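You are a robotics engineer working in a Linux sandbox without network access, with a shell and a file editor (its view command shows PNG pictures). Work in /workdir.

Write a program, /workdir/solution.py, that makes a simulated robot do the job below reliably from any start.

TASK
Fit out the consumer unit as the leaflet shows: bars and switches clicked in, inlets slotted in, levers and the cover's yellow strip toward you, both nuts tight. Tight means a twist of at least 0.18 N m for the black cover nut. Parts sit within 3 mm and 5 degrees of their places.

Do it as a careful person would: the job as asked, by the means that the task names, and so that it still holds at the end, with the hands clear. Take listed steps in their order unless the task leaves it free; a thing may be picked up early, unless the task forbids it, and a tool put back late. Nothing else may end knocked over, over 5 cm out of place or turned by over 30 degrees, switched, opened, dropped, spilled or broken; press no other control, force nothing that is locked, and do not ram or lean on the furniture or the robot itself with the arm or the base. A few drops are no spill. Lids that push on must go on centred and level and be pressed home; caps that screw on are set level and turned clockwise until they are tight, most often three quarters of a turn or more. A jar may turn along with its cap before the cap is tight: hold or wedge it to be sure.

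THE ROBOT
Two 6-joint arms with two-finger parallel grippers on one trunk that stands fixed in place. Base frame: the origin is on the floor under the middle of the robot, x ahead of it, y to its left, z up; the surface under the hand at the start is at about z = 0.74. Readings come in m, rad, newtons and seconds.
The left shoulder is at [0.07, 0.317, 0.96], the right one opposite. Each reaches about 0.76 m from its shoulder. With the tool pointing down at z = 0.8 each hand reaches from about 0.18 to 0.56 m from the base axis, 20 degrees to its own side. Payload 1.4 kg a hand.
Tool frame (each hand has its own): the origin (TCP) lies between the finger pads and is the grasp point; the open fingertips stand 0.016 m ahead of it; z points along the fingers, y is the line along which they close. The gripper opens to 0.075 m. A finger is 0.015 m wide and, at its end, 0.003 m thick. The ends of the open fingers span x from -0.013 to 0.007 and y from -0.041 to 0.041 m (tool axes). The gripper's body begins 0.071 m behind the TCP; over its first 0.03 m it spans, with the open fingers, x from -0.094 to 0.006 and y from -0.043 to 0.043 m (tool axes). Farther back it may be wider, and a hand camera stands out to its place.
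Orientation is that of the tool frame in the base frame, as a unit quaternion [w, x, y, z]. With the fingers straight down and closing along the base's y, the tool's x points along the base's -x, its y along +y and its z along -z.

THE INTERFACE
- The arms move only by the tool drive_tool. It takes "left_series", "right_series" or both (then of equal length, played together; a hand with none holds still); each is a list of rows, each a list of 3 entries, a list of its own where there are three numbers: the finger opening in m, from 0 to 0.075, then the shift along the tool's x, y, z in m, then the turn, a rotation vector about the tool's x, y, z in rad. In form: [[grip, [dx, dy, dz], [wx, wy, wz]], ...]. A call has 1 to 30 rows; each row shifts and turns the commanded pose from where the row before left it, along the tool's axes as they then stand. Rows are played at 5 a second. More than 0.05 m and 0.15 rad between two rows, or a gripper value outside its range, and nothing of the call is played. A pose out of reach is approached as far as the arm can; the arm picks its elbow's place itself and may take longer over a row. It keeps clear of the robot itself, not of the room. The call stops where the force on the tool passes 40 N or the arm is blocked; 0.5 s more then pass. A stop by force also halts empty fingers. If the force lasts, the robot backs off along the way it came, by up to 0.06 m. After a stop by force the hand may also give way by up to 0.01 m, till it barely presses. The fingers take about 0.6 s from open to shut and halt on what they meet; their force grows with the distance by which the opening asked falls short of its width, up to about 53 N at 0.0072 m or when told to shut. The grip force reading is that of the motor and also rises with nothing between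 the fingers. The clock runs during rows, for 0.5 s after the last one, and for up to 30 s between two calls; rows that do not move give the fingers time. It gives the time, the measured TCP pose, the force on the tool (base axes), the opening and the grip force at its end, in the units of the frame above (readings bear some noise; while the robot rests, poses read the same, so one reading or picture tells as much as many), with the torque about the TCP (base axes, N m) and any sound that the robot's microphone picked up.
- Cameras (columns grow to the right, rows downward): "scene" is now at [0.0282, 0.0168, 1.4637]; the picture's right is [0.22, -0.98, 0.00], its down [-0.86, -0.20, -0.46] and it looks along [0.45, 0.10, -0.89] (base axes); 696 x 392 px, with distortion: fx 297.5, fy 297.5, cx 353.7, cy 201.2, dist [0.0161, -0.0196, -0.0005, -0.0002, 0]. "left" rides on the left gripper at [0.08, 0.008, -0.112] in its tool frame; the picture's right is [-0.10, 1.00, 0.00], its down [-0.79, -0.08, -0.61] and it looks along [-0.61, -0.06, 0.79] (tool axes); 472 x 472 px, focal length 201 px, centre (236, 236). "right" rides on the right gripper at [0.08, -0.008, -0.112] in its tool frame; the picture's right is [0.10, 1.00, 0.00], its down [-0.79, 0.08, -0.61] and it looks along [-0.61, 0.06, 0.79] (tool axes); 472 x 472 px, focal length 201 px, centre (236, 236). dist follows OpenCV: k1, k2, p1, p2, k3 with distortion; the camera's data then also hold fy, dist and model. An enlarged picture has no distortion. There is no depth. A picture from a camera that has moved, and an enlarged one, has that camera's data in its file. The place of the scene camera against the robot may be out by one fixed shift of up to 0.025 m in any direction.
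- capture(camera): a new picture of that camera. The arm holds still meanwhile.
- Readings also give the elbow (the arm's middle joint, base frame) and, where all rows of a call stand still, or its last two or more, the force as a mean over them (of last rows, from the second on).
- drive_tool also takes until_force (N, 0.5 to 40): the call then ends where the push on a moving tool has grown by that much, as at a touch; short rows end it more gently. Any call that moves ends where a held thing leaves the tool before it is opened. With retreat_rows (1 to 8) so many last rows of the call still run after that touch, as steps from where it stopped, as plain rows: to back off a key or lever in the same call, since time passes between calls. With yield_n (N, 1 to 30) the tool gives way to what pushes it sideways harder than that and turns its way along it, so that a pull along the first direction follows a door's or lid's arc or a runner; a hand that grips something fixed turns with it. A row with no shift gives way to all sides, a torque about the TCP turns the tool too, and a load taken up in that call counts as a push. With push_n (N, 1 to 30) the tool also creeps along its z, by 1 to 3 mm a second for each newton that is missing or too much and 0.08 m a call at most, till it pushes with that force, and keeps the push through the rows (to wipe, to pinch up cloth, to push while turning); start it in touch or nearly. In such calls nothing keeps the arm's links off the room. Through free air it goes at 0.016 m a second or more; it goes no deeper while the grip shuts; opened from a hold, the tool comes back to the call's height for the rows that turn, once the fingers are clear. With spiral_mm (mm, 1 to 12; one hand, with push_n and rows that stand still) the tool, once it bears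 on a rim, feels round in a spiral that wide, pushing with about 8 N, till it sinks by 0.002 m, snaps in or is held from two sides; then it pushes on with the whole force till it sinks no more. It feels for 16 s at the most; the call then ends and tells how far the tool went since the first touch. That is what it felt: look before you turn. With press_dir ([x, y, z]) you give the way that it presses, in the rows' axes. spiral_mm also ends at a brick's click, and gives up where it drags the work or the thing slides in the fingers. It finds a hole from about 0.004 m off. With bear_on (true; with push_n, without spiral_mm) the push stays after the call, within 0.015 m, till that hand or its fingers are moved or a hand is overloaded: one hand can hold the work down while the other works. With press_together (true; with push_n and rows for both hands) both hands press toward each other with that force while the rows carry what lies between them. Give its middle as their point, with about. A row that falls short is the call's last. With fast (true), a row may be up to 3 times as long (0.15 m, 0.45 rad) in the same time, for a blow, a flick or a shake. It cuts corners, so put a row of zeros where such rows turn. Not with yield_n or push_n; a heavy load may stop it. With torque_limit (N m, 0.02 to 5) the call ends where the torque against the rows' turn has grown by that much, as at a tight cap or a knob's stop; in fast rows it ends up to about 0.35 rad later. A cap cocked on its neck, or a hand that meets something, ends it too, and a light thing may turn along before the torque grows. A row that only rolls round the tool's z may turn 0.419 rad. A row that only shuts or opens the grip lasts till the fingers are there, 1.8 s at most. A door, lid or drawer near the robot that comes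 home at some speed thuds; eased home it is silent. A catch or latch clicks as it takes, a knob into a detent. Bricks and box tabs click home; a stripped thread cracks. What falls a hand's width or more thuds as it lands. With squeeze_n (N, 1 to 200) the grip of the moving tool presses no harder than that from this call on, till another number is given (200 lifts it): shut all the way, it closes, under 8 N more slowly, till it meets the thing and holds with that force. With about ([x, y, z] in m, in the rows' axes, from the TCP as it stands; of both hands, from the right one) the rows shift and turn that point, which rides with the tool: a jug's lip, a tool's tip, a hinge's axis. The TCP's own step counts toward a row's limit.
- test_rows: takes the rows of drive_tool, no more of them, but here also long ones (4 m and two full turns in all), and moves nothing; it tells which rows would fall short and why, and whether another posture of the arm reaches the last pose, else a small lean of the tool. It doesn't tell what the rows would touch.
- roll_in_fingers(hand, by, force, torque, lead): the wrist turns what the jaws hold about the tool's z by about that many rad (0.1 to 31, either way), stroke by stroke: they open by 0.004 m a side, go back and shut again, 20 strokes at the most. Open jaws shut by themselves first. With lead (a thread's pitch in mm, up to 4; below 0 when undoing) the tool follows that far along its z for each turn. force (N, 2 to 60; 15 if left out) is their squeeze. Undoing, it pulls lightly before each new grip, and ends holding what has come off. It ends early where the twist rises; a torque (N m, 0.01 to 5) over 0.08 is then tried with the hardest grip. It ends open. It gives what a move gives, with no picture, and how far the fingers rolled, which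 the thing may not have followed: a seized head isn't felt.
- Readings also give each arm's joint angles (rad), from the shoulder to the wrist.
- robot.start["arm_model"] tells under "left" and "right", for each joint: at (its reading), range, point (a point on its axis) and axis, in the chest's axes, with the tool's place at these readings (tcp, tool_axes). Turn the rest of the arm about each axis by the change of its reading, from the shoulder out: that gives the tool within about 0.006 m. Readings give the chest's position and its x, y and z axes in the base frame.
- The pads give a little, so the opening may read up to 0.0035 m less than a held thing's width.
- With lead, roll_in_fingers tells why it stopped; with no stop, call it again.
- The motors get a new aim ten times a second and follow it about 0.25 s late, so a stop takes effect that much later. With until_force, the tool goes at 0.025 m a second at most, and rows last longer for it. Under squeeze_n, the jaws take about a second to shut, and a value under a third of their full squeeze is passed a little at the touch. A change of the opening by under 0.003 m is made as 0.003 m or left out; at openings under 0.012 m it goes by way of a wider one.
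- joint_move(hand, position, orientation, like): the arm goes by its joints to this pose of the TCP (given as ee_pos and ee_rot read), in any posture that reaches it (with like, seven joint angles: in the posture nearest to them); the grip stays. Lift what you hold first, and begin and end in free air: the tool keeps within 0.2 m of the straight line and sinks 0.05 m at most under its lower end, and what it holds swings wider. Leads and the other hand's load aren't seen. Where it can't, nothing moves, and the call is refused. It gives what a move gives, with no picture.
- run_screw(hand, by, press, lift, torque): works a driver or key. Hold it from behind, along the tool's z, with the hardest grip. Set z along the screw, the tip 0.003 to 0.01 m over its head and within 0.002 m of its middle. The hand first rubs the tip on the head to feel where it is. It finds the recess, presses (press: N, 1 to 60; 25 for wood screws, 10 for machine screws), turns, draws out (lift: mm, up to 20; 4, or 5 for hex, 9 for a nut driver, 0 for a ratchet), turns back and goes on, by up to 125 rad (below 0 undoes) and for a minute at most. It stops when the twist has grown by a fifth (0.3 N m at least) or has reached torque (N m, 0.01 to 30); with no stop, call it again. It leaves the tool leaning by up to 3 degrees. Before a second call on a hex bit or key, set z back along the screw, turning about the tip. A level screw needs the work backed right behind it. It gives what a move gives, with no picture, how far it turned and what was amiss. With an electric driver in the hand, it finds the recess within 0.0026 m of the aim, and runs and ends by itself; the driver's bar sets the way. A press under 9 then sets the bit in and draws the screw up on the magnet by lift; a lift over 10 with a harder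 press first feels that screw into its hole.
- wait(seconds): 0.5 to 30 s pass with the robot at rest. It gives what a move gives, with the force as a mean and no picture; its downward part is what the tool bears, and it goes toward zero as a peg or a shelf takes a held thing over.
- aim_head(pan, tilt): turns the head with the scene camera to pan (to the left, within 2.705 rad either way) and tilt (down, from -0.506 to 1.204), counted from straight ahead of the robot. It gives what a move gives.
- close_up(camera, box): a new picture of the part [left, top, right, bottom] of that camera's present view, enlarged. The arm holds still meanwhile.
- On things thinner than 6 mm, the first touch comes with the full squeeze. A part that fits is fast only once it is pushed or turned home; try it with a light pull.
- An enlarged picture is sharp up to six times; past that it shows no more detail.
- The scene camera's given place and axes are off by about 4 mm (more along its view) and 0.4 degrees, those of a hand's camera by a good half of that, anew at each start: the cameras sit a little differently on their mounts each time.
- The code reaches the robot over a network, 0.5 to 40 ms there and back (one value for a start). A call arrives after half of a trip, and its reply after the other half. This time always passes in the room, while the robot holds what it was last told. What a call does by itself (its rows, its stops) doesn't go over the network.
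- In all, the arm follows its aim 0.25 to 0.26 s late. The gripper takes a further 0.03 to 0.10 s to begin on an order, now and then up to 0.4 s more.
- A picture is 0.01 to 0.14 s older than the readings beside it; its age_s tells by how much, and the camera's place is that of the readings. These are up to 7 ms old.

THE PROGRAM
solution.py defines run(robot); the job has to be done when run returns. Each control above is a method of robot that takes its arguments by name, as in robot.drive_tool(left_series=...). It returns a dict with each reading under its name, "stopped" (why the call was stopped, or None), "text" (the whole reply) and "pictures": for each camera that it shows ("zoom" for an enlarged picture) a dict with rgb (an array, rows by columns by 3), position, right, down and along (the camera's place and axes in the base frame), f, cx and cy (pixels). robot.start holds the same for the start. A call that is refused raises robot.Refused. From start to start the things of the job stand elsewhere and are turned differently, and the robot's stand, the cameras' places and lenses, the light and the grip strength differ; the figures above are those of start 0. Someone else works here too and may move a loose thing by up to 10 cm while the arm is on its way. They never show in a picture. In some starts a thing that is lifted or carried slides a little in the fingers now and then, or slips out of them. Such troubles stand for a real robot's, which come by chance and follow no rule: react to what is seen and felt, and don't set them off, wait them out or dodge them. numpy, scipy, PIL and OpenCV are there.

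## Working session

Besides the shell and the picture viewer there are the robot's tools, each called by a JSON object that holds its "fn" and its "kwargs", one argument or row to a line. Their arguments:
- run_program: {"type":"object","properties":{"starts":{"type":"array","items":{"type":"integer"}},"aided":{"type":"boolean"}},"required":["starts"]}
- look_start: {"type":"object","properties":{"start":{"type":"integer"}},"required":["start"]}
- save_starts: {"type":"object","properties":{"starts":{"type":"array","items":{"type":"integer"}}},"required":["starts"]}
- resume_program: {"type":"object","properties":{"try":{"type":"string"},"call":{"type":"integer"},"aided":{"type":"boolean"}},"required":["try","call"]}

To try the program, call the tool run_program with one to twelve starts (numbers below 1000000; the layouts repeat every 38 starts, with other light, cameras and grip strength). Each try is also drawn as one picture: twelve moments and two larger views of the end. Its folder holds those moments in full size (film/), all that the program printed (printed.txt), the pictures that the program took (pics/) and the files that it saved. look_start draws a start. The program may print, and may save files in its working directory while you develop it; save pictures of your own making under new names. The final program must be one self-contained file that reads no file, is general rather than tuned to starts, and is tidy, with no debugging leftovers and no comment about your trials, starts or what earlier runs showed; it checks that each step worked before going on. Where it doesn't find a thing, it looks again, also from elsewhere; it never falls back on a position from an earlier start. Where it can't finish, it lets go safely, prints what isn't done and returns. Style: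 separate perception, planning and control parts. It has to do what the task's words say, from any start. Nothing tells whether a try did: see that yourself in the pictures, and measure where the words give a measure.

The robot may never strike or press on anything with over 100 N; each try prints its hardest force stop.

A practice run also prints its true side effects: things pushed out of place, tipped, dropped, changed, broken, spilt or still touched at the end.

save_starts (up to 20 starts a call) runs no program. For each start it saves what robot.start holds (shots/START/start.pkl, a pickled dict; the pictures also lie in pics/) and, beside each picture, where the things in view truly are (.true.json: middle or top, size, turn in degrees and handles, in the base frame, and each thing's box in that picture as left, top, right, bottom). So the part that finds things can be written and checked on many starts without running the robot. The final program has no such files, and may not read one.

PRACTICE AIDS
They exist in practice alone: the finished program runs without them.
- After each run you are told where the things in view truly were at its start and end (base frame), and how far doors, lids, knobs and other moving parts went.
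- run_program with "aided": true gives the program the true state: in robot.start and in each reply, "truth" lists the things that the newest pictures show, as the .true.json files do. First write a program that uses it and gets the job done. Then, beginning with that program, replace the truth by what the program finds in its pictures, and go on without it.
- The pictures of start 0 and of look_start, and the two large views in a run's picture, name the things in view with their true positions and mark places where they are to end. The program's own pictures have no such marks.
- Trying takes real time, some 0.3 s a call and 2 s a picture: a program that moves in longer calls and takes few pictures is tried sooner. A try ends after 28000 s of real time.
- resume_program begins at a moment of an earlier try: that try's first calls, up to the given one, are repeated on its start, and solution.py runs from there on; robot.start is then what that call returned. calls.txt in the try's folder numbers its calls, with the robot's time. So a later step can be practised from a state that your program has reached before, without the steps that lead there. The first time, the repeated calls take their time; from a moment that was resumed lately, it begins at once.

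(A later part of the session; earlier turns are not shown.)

```bash
cd /workdir/dev; ls; wc -l src/*
```

```text
_e.py
an10.py
an11.py
an12.py
an13.py
an14.py
an15.py
an16.py
an4.py
an5.py
an6.py
an7.py
an8.py
an9.py
build.sh
cal1.py
cal2.py
cal3.py
cal4.py
cal5.py
devlib.py
ed.py
exp1.py
exp10.py
exp11.py
exp12.py
exp13.py
exp2.py
exp20.py
exp21.py
exp22.py
exp3.py
exp4.py
exp5.py
exp6.py
exp7.py
exp8.py
exp9.py
explib.py
f1.py
far.py
final.py
fitmodel.py
fm1.py
fm2.py
fm3.py
fm4.py
lg.sh
mkworlds.py
mont.py
mv.sh
nt.sh
off.py
p1.py
p2.py
par.json
part.sh
pmodels.py
res.sh
sc1.py
sc2.py
sm.py
src
src_s6
src_s7
src_s8
t1.py
t2.py
t3.py
t4.py
t5.py
t6.py
t7.py
t8.py
t9.py
truth.py
util.py
v1.py
v2.py
why.py
why2.py
   181 src/a_geom.py
   112 src/b_shapes.py
   118 src/c_models.py
   279 src/d_vision.py
   289 src/e_detect.py
   109 src/f_track.py
    90 src/g_world.py
   494 src/h_plan.py
   289 src/i_arm.py
   578 src/j_job.py
  2539 total
# NOTES (dev only)
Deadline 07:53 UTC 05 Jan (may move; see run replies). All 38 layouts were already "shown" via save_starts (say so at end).
Leaflet order: 2) bars L->R green, blue, blue (front holders, screws up) 3) 4 inlets (back slots) 4) red main (slots1-2)+RCD (3-4)
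5) 3 breakers 6) RCD 7) 3 breakers 8) cover (yellow strip toward robot) 9) 2 nuts on posts. Levers toward robot.
Truth lists only 16 things (no nuts, no base, only one of the 2 blue bars). shots/N = saved starts 0..39; dev/truth.py; dev/mont.py (montage).
Bars nearly always lie on side; wide switches mostly on side; breakers upright yaw -137..-47; inlets upright any yaw; cover any yaw, right side.
Parts lie up to 0.76 m from the left shoulder (top-down reach ~0.55) -> tilted grasps needed. Table z=0.74, always wood.
```

```bash
cd /workdir/dev; cat src/h_plan.py
```

```text
# ======================================================================================
# Planning: grasps, set-downs and ways
# ======================================================================================

PAD = np.array([-1, 0, 8]) * MM  # the point of the tool that is put on a pinch
OPEN, FINGER_GAP = 0.075, 6 * MM
FINGER_OUTLINE = np.vstack([np.linspace((tip, 0, 16), (root, 0, -34), 51) for tip, root in ((6.5, 6.5), (-5, -54))]) * MM


def mirrored(*points):
    return sorted({(sx * x, sy * y, z) for x, y, z in points for sx in SIDES for sy in SIDES})


def pinches(kind):
    """Where a thing can be held: closing axis, width, points (mm), cost to carry and to mount it so."""
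    never = np.inf
    if kind in SWITCHES:
        width, aside = (17.7, 2.5) if kind == "breaker" else (35.7, 7)
        return [(EY, 44.2, [(0, 0, 56)], 0, 0), (EY, 44.2, [(0, 0, 59)], 0.05, 0.05),
                (EY, 44.2, mirrored((aside, 0, 59)), 0.1, 0.1), (EY, 44.2, [(aside + 2.5, 0, 59)], 0.15, 0.15),
                (EY, 44.2, [(aside + 2.5, 0, 62)], 0.25, 0.25), (EX, width, [(0, 0, 48)], 0.1, never),
                (EX, width, mirrored((0, 28, 35)), 0.4, never), (EZ, 44, mirrored((aside, 34, 22)), 0.5, never)]
    if kind in BARS:
        return [(EY, 13, [(0, 0, 12)], 0, 0), (EY, 13, [(0, 0, 14.5)], 0.1, 0.1),
                (EX, 60, mirrored((0, 3.5, 11)), 0.05, never), (EX, 60, mirrored((0, 4.5, 14)), 0.15, never),
                (EX, 60, mirrored((0, 6, 14)), 0.3, never), (EX, 60, [(0, 0, 16.5)], 0.3, 0.8),
                (EZ, 26, mirrored((0, 3.5, 13)), 0.2, never), (EZ, 26, mirrored((14, 6, 13)), 0.4, never)]
    if kind == "inlet":
        return [(EY, 14.8, [(0, 0, 22)], 0, 0), (EY, 14.8, [(0, 0, 29)], 0.1, 0.1),
                (EX, 44, [(0, 0, 24)], 0.2, never), (EX, 44, [(0, 0, 35), (0, 0, 37.5)], 0.35, 0.1),
                (EX, 44, mirrored((0, 2.5, 24), (0, 5, 26)), 0.3, never), (EZ, 36, mirrored((0, 2.5, 18)), 0.2, never)]
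    if kind == "nut":
        return [(EX, 24, [(0, 0, 21)], 0, 0), (EX, 24, mirrored((0, 0, 15), (0, 2.5, 23)), 0.3, never)]
    return [(EY, 52.8, mirrored((x, 0, z)), cost + x / 70, cost + x / 70)
            for x in (0, 20, 40, 70) for z, cost in ((43, 0), (45.5, 0.2), (47, 0.4))]


def pulls(kind):
    """Pinches at the very edge of a lying switch, good enough to drag it: at a foot, an end or the nose."""
    sites = ((EY, 23.2, 29.4, -5, 0.2), (EZ, 44, 39, 22, 0), (EY, 44.2, 0, 64, 0))
    return [(axis, width, mirrored((SHAPES[kind].high[0] / MM - depth, y, z)), cost + 2 / depth, np.inf)
            for axis, width, y, z, cost in sites for depth in (3, 9)]


class Grasps:
    """All grasps of one kind of thing, as arrays over (pinch and side, tilt)."""

    def __init__(self, kind, places=pinches, step=5):
        poses, rest, tilts = [], [], np.arange(0, 360, step) * DEG
        for axis, width, points, carry, mount in places(kind):
            for point, side in itertools.product(points, SIDES):
                across = np.roll(axis, 1)
                R = rot(tilts[:, None] * axis) @ np.column_stack([np.cross(side * axis, across), side * axis, across])
                poses.append(pose(np.array(point) * MM - R @ PAD, R))
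                rest.append((width * MM, carry, mount))
        self.T = np.array(poses)
        self.width, carry, self.mount_cost = np.repeat(np.array(rest).T[..., None], len(tilts), 2)
        centres = gripper_points(self.T, self.width + 2 * FINGER_GAP)
        slack = (SHAPES[kind].distance(centres, 0.04) - GRIPPER[:, 3]).min(-1)
        self.cost = np.where(slack > 1.4 * MM, carry, np.inf)
        if kind in SWITCHES and kind != "main switch":  # the fingers should not rub the nose of the neighbour on the left
            x, _, z = np.moveaxis(apply_each(self.T, FINGER_OUTLINE), -1, 0)
            beyond = np.where(z < 66 * MM, -x - SHAPES[kind].high[0], -MM).max(-1) / MM
            self.mount_cost = self.mount_cost + 0.15 * (beyond + 1) + 0.6 * np.maximum(beyond - 4, 0)


grasps_of = functools.cache(Grasps)


def gripper_spheres():
    """Spheres that fill the shut gripper: centre, radius, and the side to which each opens."""
    rows = [(88, 0, -123, 17, 0)] + [(x, 0, -122, 9, 0) for x in (0, 20, 40, 60)]
    rows += [(-44, 0, z, 30, 0) for z in (-100, -130, -160)] + [(-83, 0, -98, 15, 0)]
    rows += [(x, y, -76, 12, 0) for x in (-82, -57, -31, -6) for y in (-33, -11, 11, 33)]
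    for side in SIDES:
        rows += [(x, side * y, z, 2, side) for x, z in ((-92, -54), (4, -54), (-44, -65)) for y in (6, 18, 30)]
        for z in (14.6, 10, 5, -1, -8, -16, -25, -35, -48):
            back = np.interp(-z, (-16, 34, 48), (-5, -54, -78))
            radius = np.interp(-z, (-16, 10, 52), (1.3, 4, 13))
            count = int(np.ceil((6.5 - back) / (radius + 6))) + 1
            rows += [(x, side * radius, z, radius, side) for x in np.linspace(back + 1.4 * radius, 6.5 - radius, count)]
    return np.array(rows) * (MM, MM, MM, MM, 1)


GRIPPER = gripper_spheres()


def gripper_points(T, opening):
    local = GRIPPER[:, :3] + (np.asarray(opening)[..., None] / 2 * GRIPPER[:, 4])[..., None] * EY
    return apply_each(T, local)


def hand_points(kinematics, T, opening):
    centres = gripper_points(T, opening)
    centres[:, :5] += kinematics.camera_skew * GRIPPER[:5, :1] * T[:, None, :3, 1]
    return centres


def arm_spheres(model, q, opening):
    """Centres and radii, margins included, of spheres round gripper, wrist and forearm."""
    joints, axes, T = model.rough_chain(q)
    wrist = [joints[:, 4] + s * axes[:, 4] for s in (0, 0.035, 0.07)]
    forearm = [joints[:, 3] + s * (joints[:, 2] - joints[:, 3]) for s in (0, 0.2, 0.4)]
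    centres = np.concatenate([hand_points(model.kinematics, T, opening), np.stack(wrist + forearm, 1)], 1)
    return centres, np.r_[GRIPPER[:, 3] + 0.03 * np.linalg.norm(GRIPPER[:, :3] - 2 * PAD, axis=1), [0.048] * 6]


def room_to_itself(kinematics, q, opening, load=np.zeros((0, 3))):
    """How far hand and load keep from the upper arm, and the hand from the trunk as the robot reckons it, less a margin."""
    joints, _, T = kinematics.chain(q)
    centres = hand_points(kinematics, T, opening)
    upper, offsets = joints[:, 2:3] - joints[:, 1:2], np.concatenate([centres, apply_each(T, load)], 1) - joints[:, 1:2]
    along = np.clip((offsets * upper).sum(2, keepdims=True) / kinematics.UPPER ** 2, -0.3, 1)
    to_arm = (np.linalg.norm(offsets - along * upper, axis=2) - np.r_[GRIPPER[:, 3], [0.01] * len(load)]).min(1) - 0.05
    radii = GRIPPER[:, 3] + 0.026 * (np.arange(len(GRIPPER)) == 0)
    return np.minimum(to_arm, slack(centres, radii, [Body("trunk", np.eye(4))], 0.04)[:, 0]) - 7 * MM


def slack(centres, radii, bodies, far=0.03):
    """For each set of spheres, its distance from each body, up to `far`."""
    result = np.full((len(centres), len(bodies)), far)
    points, radii = centres.reshape(-1, 3), np.broadcast_to(radii, centres.shape[:2]).ravel()
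    (x, y, z), reach = np.ascontiguousarray(points.T), radii + far
    for k, body in enumerate(bodies):
        middle, half = body.middle, np.abs(body.T[:3, :3]) @ (body.shape.high - body.shape.middle)
        close = np.flatnonzero(np.abs(y - middle[1]) < half[1] + reach)
        close = close[(np.abs(x[close] - middle[0]) < half[0] + reach[close]) & (z[close] < middle[2] + half[2] + reach[close])]
        if len(close):
            distance = body.shape.distance(apply(inv(body.T), points[close]), reach[close]) - radii[close]
            np.minimum.at(result[:, k], close // centres.shape[1], distance)
    return result


def same_poses(kind, T):
    """The poses in which a thing looks and fits as in this one."""
    count = 24 if kind == "nut" else 2 if kind in BARS + ("inlet",) else 1
    return list(T @ pose(rotation=rot(np.arange(count)[:, None] * 2 * np.pi / count * EZ)))


def skewed(tools, angle):
    """Tool poses turned about the upright through their pads."""
    R = rot(angle * EZ) @ tools[..., :3, :3]
    return pose(tools[..., :3, 3] + (tools[..., :3, :3] - R) @ PAD, R)


def opening_for(width, skew=0):
    return np.minimum(width + 2 * FINGER_GAP + 0.07 * abs(skew), OPEN)


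# A pose of a thing along its way. With a skew, the fingers come at an angle and turn the thing as they shut.
Stage = collections.namedtuple("Stage", "role T price skew", defaults=(0, 0))
Move = collections.namedtuple("Move", "cost aim grasp hand width skew source pick place target blockers")


class Planner:
    """Finds the cheapest chain of grasps and set-downs that brings a thing to its place."""
    LIFT = 0.06
    LEAST_ROOM = 0.07
    BLOCKER_COST = 2.5

    def __init__(self, world, models):
        self.world, self.models = world, models
        self.shunned = []  # hands and tool poses that have failed

    def free_spots(self, body, away_from=(), count=6):
        """Roomy places on the table, well apart and within easy reach."""
        x, y = np.mgrid[0.235:0.62:0.015, -0.66:0.67:0.015].reshape(2, -1)
        spots = np.column_stack([x, y, np.full_like(x, TABLE_Z)])
        need = 0.1 if body.kind == "cover" else body.shape.radius
        room = slack(spots[:, None], 0.0, self.world.others(body), need + 0.08).min(1) - need
        inside = self.world.inside_table(spots) - need
        room = np.minimum(room, 3 * (inside - 0.01))
        reach = np.array([np.linalg.norm(spots[:, :2] - m.kinematics.root[:2], axis=1) for m in self.models.values()])
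        usable = (room > 8 * MM) & (reach.min(0) < 0.52)
        for other in away_from:
            usable &= np.linalg.norm(spots - other.middle, axis=1) > 0.15
        strain = np.maximum(np.abs(reach - 0.38) - 0.06, 0)
        merit, chosen = room + 0.7 * np.minimum(inside, 0.1) - 0.05 * np.linalg.norm(spots - body.middle, axis=1), []
        for cost in itertools.islice(itertools.cycle((strain[0], strain[1], strain.sum(0))), count):
            worth = np.where(usable, merit - cost, -np.inf)
            if worth.max() > -np.inf:
                chosen.append(spots[worth.argmax()])
                usable &= np.linalg.norm(spots - chosen[-1], axis=1) > 0.07
        return chosen

    def _stations(self, body, away_from=()):
        """Poses in which the thing could be set down on the way: as it rests now, or upright."""
        up = np.round(body.T[2, :3])
        ups = [EZ] if up[2] > 0 else [EZ, up] if up[2] == 0 and body.kind != "nut" else [EZ, FALLEN_UPS["nut"][1]]
        return [resting(body.kind, up, x, y, yaw) for x, y, _ in self.free_spots(body, away_from)
                for up in ups for yaw in np.arange(0, 360, 20) * DEG]

    def _strain(self, hand, tools):
        """What it costs an arm to take these poses; infinite where it cannot."""
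        model = self.models[hand]
        (q, room), (_, above) = (model.rough_joints(shifted(tools, z * EZ)) for z in (0, self.LIFT))
        room = np.minimum(np.minimum(room, above), 1.25 - np.abs(q[..., 4]))
        cost = 0.3 * (1 + tools[..., 2, 2]) + 0.5 * np.exp(-np.abs(room) / 0.12) + np.exp(-(model.kinematics.bend(q) / 0.55) ** 2)
        return np.where(room > self.LEAST_ROOM, cost, np.inf)

    def _reach_costs(self, grasps, stages):
        """Costs over (stage, hand, pinch, tilt) as far as the arms' reach and the table decide them."""
        costs = np.full((len(stages), len(HANDS)) + grasps.cost.shape, np.inf, np.float32)
        poses = np.array([stage.T for stage in stages])
        sorts = np.array([(stage.skew, stage.price, *stage.T[2].round(4)) for stage in stages])
        for sort in np.unique(sorts, axis=0):
            rows = np.flatnonzero((sorts == sort).all(1))
            T = poses[rows[0]] @ grasps.T
            level = (np.abs(T[..., 2, 1]) < 0.35) & (T[..., 2, 2] < -0.2) & np.isfinite(grasps.cost)
            low = gripper_points(T[level], grasps.width[level])[..., 2] - GRIPPER[:, 3] + 0.04 * (GRIPPER[:, 2] - 0.016)
            pinch, tilt = np.argwhere(level)[low.min(1) > TABLE_Z + MM].T
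            tools = skewed(poses[rows, None] @ grasps.T[pinch, tilt], sort[0])
            for h, hand in enumerate(HANDS):
                costs[rows[:, None], h, pinch, tilt] = sort[1] + grasps.cost[pinch, tilt] / 2 + self._strain(hand, tools)
        return costs

    def _slack(self, hand, tools, opening, bodies):
        """The room between the arm and each body; the last is the trunk, which overhangs the table."""
        model = self.models[hand]
        q, above = (model.rough_joints(shifted(tools, z * EZ))[0] for z in (0, self.LIFT))
        gaps = slack(*arm_spheres(model, q, opening), bodies, 0.012)
        for joints in (q, (q + above) / 2, above) * int(tools[:, 0, 3].min() < 0.38):
            gaps[:, -1] = np.minimum(gaps[:, -1], room_to_itself(model.kinematics, joints, opening))
        return gaps

    def _add_clutter(self, costs, grasps, stage, bodies, prices):
        """Adds to one stage's costs what it takes to pass close by bodies or to move them away."""
        for h, hand in enumerate(HANDS):
            open_ = np.isfinite(costs[h])
            if open_.any():
                tools = skewed(stage.T @ grasps.T[open_], stage.skew)
                gaps = self._slack(hand, tools, opening_for(grasps.width[open_], stage.skew), bodies)
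                costs[h][open_] += np.where(gaps < MM, prices, 0).sum(1) + 0.4 * np.exp(-np.abs(gaps).min(1) / (3 * MM))

    @staticmethod
    def _starts(body):
        if body.kind == "nut" and abs(body.T[2, 2]) > 0.9:
            return [Stage("start", T) for T in same_poses("nut", body.T)]
        skews = (0,) if body.kind == "cover" else (0, 1, -1, 2, -2, 3, -3)
        return [Stage("start", body.T, 0.6 * abs(k) ** 1.6, 11 * DEG * k) for k in skews]

    @staticmethod
    def _goals(kind, place):
        """Where a part can be let go. To gain reach it may be high or lean toward the robot; it then settles."""
        options = [(np.eye(4), 0)]
        if kind == "inlet":
            options += [(pose(drop * MM * EZ), 0.06 * drop) for drop in (6, 12)]
        for lean in (3, 6, 9, 11, 13, 15, 17) * (kind in SWITCHES):
            T = turned(np.eye(4), lean * DEG * EX, (0, -25 * MM, 3 * MM))
            skid = 0.3 * MM * max(lean - 7, 0)  # of the front foot, as the switch tips upright
            rise = max(-2 * MM - apply(T, -40 * MM * EY)[2], 0)
            options.append((shifted(T, (0, skid, rise)), 0.3 + 0.06 * lean + 0.15 * max(lean - 10, 0)))
        for lean in range(2, 16) if kind == "cover" else ():
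            T = turned(np.eye(4), lean * DEG * EX, (COVER_TOP - 2.5) * MM * EZ)
            rise = -apply(T, -95 * MM * EY)[2] - (COVER_SEAT - RIM) * MM
            options.append((shifted(T, (0, -0.55 * max(rise - STUD_FREE * MM, 0), rise)), 0.1 * lean + 0.02 * lean ** 2))
        return [Stage("goal", seat @ T, price) for seat in same_poses(kind, place) for T, price in options]

    @staticmethod
    def _slant_costs(kind, grasps):
        """A slanted hand presses badly, and its camera then sees a nut's bore or an inlet's length badly."""
        slant = 1 + grasps.T[..., 2, 2]
        unseen = 12 * np.maximum(slant - 0.1, 0) * (grasps.width < 0.03) * (kind in ("inlet", "nut"))
        return (2.5 if kind in LATCHING else 1) * slant + 4 * np.maximum(slant - 0.18, 0) + unseen

    def _stages(self, body, place, keep):
        """Where a thing can be taken, set down on the way and mounted."""
        stages = self._starts(body) + [Stage("station", T) for T in self._stations(body, keep)]
        return stages if place is None else stages + self._goals(body.kind, place)

    def _prices(self, bodies, keep):
        """What it costs to move each of these bodies out of the way."""
        return np.array([np.inf if body.fixed or body in keep or body.kind == "cover" else self.BLOCKER_COST for body in bodies])

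    def _shun(self, costs, grasps, stages):
        """Adds to the costs of the grasps that are like those which have failed."""
        for (hand, tool), (node, stage) in itertools.product(self.shunned, enumerate(stages)):
            if np.linalg.norm(stage.T[:3, 3] - tool[:3, 3]) < 0.09:
                tools = skewed(stage.T @ grasps.T, stage.skew)
                alike = np.einsum("ij,...ij", tool[:3, :3], tools[..., :3, :3]) > 2.9
                costs[node, HANDS.index(hand)] += 0.6 * alike * (np.linalg.norm(tools[..., :3, 3] - tool[:3, 3], axis=-1) < 0.02)

    def next_move(self, body, place=None, keep=()):
        """The cheaper of lifting a thing and dragging it; or None."""
        moves = self.first_move(body, place, keep), self.drag(body, keep)
        return min(filter(None, moves), key=lambda move: move.cost, default=None)

    def _pick_costs(self, body, grasps, others, keep=()):
        """The costs over (start, hand, pinch, tilt) of taking a thing among these others."""
        stages = self._starts(body)
        costs = self._reach_costs(grasps, stages)
        for stage_costs, stage in zip(costs, stages):
            bodies = [body] * bool(stage.skew) + others
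            self._add_clutter(stage_costs, grasps, stage, bodies, self._prices(bodies, (body, *keep)))
        return costs

    def hemmed_in(self, part, place):
        """The loose things that would be much harder to take once a part is in its place."""
        now = [body for body in self.world.others(None) if body.fixed]
        mounted = Body(part.kind, place)

        def cost(body, others):
            return self._pick_costs(body, grasps_of(body.kind), others, others).min()

        return [body for body in near(mounted, self.world.loose(), 0.12)
                if body is not part and cost(body, [mounted] + now) > cost(body, now) + 1]

    def drag(self, body, keep):
        """A move that pulls a far, lying switch nearer; or None."""
        homes = np.array([(self.models[hand].kinematics.root - body.middle) * (1, 1, 0) for hand in HANDS])
        if body.kind not in SWITCHES or abs(body.T[2, 0]) < 0.9 or np.linalg.norm(homes, axis=1).min() < 0.58:
            return None
        grasps, others, stages = grasps_of(body.kind, pulls, 2), self.world.others(body), self._starts(body)
        costs, prices = self._pick_costs(body, grasps, others, keep), self._prices(others, keep)
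        self._shun(costs, grasps, stages)
        node, h, pinch, tilt = np.unravel_index(costs.argmin(), costs.shape)
        pick, width = skewed(body.T @ grasps.T[pinch, tilt], stages[node].skew), grasps.width[pinch, tilt]
        opening, best = opening_for(width, stages[node].skew), None
        for length, angle in itertools.product((0.03, 0.06, 0.09), np.arange(-45, 46, 15) * DEG):
            shifts = np.linspace(0, rot(angle * EZ) @ unit(homes[h]) * length, 5)[1:]
            gaps = np.minimum(self._slack(HANDS[h], shifted(pick, shifts), np.full(4, opening), others),
                              slack(apply(body.T, body.shape.points) + shifts[:, None], 3 * MM, others)).min(0)
            cost = 4.3 + costs.min() + prices[gaps < MM].sum() + 10 * abs(np.linalg.norm(homes[h] - shifts[-1]) - 0.61) + 0.3 * abs(angle)
            if cost < (best.cost if best else np.inf):
                blockers = list(itertools.compress(others, gaps < MM))
                best = Move(cost, "drag", (h, pinch, tilt), HANDS[h], width, stages[node].skew, body.T, pick,
                            shifted(pick, shifts[-1]), shifted(body.T, shifts[-1]), blockers)
        return best

    def first_move(self, body, place=None, keep=(), grasp=None):
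        """The first move toward a place in the unit, or, without one, out of the way of those to keep."""
        grasps, others, stages = grasps_of(body.kind), self.world.others(body), self._stages(body, place, keep)
        role, costs = np.array([stage.role for stage in stages]), self._reach_costs(grasps, stages)
        costs[role == "goal"] += grasps.mount_cost + self._slant_costs(body.kind, grasps)
        self._shun(costs, grasps, stages)
        if grasp:
            costs[role == "start"] = np.inf
            costs[(0,) + grasp] = 0
        checked = np.zeros(len(stages), bool)
        checked[0] = bool(grasp)
        while True:
            cost, chain, (h, pinch, tilt) = self._cheapest(costs, role, "station" if place is None else "goal")
            if not np.isfinite(cost):
                return None
            if checked[chain].all():
                break
            for node in set(chain) - set(np.flatnonzero(checked)):
                stage = stages[node]
                bodies = [body] * bool(stage.skew) + others
                prices = self._prices(bodies, bodies if stage.role == "station" else (body, *keep))
                self._add_clutter(costs[node], grasps, stage, bodies, prices)
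                if stage.role == "station" and not self.world.has_room(body, stage.T):
                    costs[node] = np.inf
                checked[node] = True
        source, target = stages[chain[0]], stages[chain[1]]
        pick, width = skewed(source.T @ grasps.T[pinch, tilt], source.skew), grasps.width[pinch, tilt]
        aim = "mount" if target.role == "goal" else "set down"
        lean = 0 if aim == "mount" else min(self.LEANS, key=lambda k: costs[chain[1], h, pinch].take(tilt + k, mode="wrap") + self.LEANS[k])
        tool = target.T @ grasps.T[pinch].take(tilt + lean, 0, mode="wrap")
        openings = opening_for(width, np.array([source.skew, 0]))
        gaps = self._slack(HANDS[h], np.array([pick, tool]), openings, others).min(0)
        blockers = list(itertools.compress(others, gaps < MM))
        return Move(cost, aim, (h, pinch, tilt), HANDS[h], width, source.skew, source.T, pick, tool, target.T, blockers)

    def poke(self, point):
        """A hand and a pose in which its shut fingertips bear on a point from above; or None."""
        yaw, tilt = np.mgrid[0:360:10, -44:45:4].reshape(2, -1, 1) * DEG
        R = rot(yaw * EZ) @ rot((np.pi + tilt) * EY)
        corner = np.where(R[:, 2, :1] < 0, (6.5, 0, 16), (-5, 0, 16)) * MM
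        tools = pose(point - (R @ corner[..., None])[..., 0], R)
        costs = np.array([self._strain(hand, tools) + 4 * (1 + R[:, 2, 2]) + (tilt[:, 0] == 0) for hand in HANDS])
        for hand, row in zip(HANDS, costs):
            row[self._slack(hand, shifted(tools, 2 * MM * EZ), np.zeros(len(tools)), self.world.others(None)).min(1) < MM] = np.inf
        h, best = np.unravel_index(costs.argmin(), costs.shape)
        if np.isfinite(costs.min()):
            return HANDS[h], tools[best]

    def stroke(self, nut):
        """A hand, and the tool's poses in the nut's frame for a long clockwise stroke; or None."""
        grasps, others = grasps_of("nut"), self.world.others(nut)
        poses = np.array(same_poses("nut", nut.T))[::-1]
        stages = [Stage("goal", T) for T in poses]
        costs = self._reach_costs(grasps, stages) + grasps.mount_cost + 1 + grasps.T[..., 2, 2]
        for stage_costs, stage in zip(costs, stages):
            self._add_clutter(stage_costs, grasps, stage, others, np.inf)
        counts = np.arange(3, 16)
        totals = np.array([sum(np.roll(costs, -k, 0) for k in range(count)) / count + 10 / (count - 1) for count in counts])
        length, first, h, pinch, tilt = np.unravel_index(totals.argmin(), totals.shape)
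        if np.isfinite(totals.min()):
            return HANDS[h], inv(nut.T) @ np.roll(poses, -first, 0)[:counts[length]] @ grasps.T[pinch, tilt]

    # A thing may be let go leaning by so many steps of tilt, at this cost; it then settles by itself.
    LEANS = {0: 0, 1: 0.15, -1: 0.15, 2: 0.5, -2: 0.5}

    def _cheapest(self, costs, role, aim):
        """The cost of the best chain, the poses along it, and its first grasp."""
        arrive = costs.copy()
        for lean, price in self.LEANS.items():
            np.minimum(arrive, np.roll(costs, -lean, -1) + price, arrive, where=(role == "station")[:, None, None, None])
        leave, arrive = costs.reshape(len(costs), -1), arrive.reshape(len(costs), -1)
        ends = np.where(role == aim, 0, np.inf).astype(np.float32)
        to_go = ends
        for _ in range(4):
            holding = arrive + np.where(role == "start", np.inf, to_go)[:, None]
            options = 1 + leave + holding.min(0)
            to_go = np.minimum(ends, options.min(1))
        chain = [np.where(role == "start", to_go, np.inf).argmin()]
        while role[chain[-1]] != aim and np.isfinite(to_go[chain[-1]]):
            chain.append(holding[:, options[chain[-1]].argmin()].argmin())
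        return to_go[chain[0]], chain, np.unravel_index(options[chain[0]].argmin(), costs.shape[1:])


class Router:
    """Finds a way through free air for one arm and what it holds."""
    MARGIN = 0.025

    def __init__(self, world, model, opening, load):
        self.bodies, self.model, self.opening = world.others(None), model, opening
        self.load = load  # points on the held thing, in the tool's frame
        self.low, self.high = model.kinematics.low + 0.04, model.kinematics.high - 0.04
        self.low[1:3] = -0.6, -1.22

    def _spheres(self, q):
        centres, radii = arm_spheres(self.model, q, np.full(len(q), self.opening))
        load = apply_each(self.model.rough_chain(q)[2], self.load)
        return np.concatenate([centres, load], 1), np.r_[radii, np.zeros(len(self.load))]

    def _lifted(self, q, height):
        """A posture above this one with nothing lower than the height, leaning outward if need be."""
        centres, radii = self._spheres(q[None])
        rise = max(TABLE_Z + height - (centres[0, :, 2] - radii).min(), 0)
        T = shifted(self.model.rough_chain(q)[2], rise * EZ)
        out = np.array([np.cos(q[0]), np.sin(q[0]), 0])
        options = [shifted(turned(T, lean * np.cross(out, EZ)), -0.04 * lean * out) for lean in np.arange(0, 1, 0.04)]
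        joints, room = self.model.rough_joints(np.array(options))
        return np.clip(joints[np.minimum(room, 0.06).argmax()], self.low, self.high)

    def _judge(self, corners):
        """The way through these corners, rounded off, and by how much it lacks room."""
        way = np.vstack([np.linspace(a, b, 3 + int(np.abs(b - a) @ (14, 14, 12, 7, 6, 4)), endpoint=False)
                         for a, b in zip(corners, corners[1:])] + [corners[-1]])
        way[1:-1] = (way[:-2] + 4 * way[1:-1] + way[2:]) / 6
        centres, radii = self._spheres(way)
        room = np.minimum(slack(centres, radii, self.bodies, self.MARGIN).min(1), (centres[..., 2] - radii).min(1) - TABLE_Z)
        own = room_to_itself(self.model.kinematics, way, np.full(len(way), self.opening), self.load)
        need = self.MARGIN
        for end in (0, -1):
            away = np.linalg.norm(centres - centres[end], axis=2).min(1)
            need = np.minimum(need, room[end] - 3 * MM + 0.3 * np.maximum(away - 0.03, 0))
        return way, np.maximum(need - room, 0).sum() + np.maximum(min(own[0], own[-1], 0) - own, 0).sum()

    def _low_way(self, start, goal):
        """A way on which the held thing goes straight and no higher than it has to; or None."""
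        T = self.model.rough_chain(np.linspace(start, goal, 9))[2]
        T[:, :3, 3] = np.linspace(T[0, :3, 3], T[-1, :3, 3], 9)
        for rise in np.arange(0, 0.061, 0.015):
            q, room = self.model.rough_joints(raised(T, rise))
            way, lack = self._judge(np.vstack([start, q, goal]))
            if lack < 2 * MM and room.min() > 0.05 and np.abs(np.diff(q, axis=0)).max() < 0.8:
                return way
        return None

    def way(self, start, goal):
        """Joint angles from start to goal, or None."""
        if len(self.load) and (way := self._low_way(start, goal)) is not None:
            return way
        random, best, least = np.random.default_rng(0), None, np.inf
        for trial in range(250):
            if trial < 3:
                corners = np.array([start] + [self._lifted(q, 0.115 + 0.04 * trial) for q in (start, goal)] + [goal])
                corners = np.insert(corners, 2, corners[1:3].mean(0), 0)
            else:
                corners = best.copy()
                k = random.integers(1, 4)
                corners[k] = np.clip(corners[k] + random.normal(0, random.choice((0.05, 0.15, 0.4)), 6), self.low, self.high)
            way, lack = self._judge(corners)
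            if lack < 2 * MM:
                return way
            if lack < least:
                best, least = corners, lack
        return None

    def viewpoints(self, mount, points, count=240):
        """Postures all over the work space, high enough for an arm that is badly known, and which points each has in view."""
        q = np.random.default_rng(0).uniform((-1.1, -0.3, -0.9, -0.3, -0.9, -1.9), (1.1, 1.1, 1, 1.45, 0.9, 1.9), (25 * count, 6))
        T = self.model.rough_chain(q)[2]
        q = q[(T[:, 2, 2] < -0.6) & (np.abs(T[:, 2, 3] - 0.93) < 0.05)][:count]
        centres, radii = self._spheres(q)
        q = q[((centres[..., 2] - radii).min(1) > TABLE_Z + 0.125) & (slack(centres, radii, self.bodies, 0.07).min(1) > 0.06)]
        cameras = self.model.rough_chain(q)[2] @ mount
        x, y, z = np.moveaxis((points - cameras[:, None, :3, 3]) @ cameras[:, :3, :3], 2, 0)
        return q, (np.abs(x) < 0.8 * z) & (y > -z) & (y < 0.1 * z) & (z < 0.42)
```

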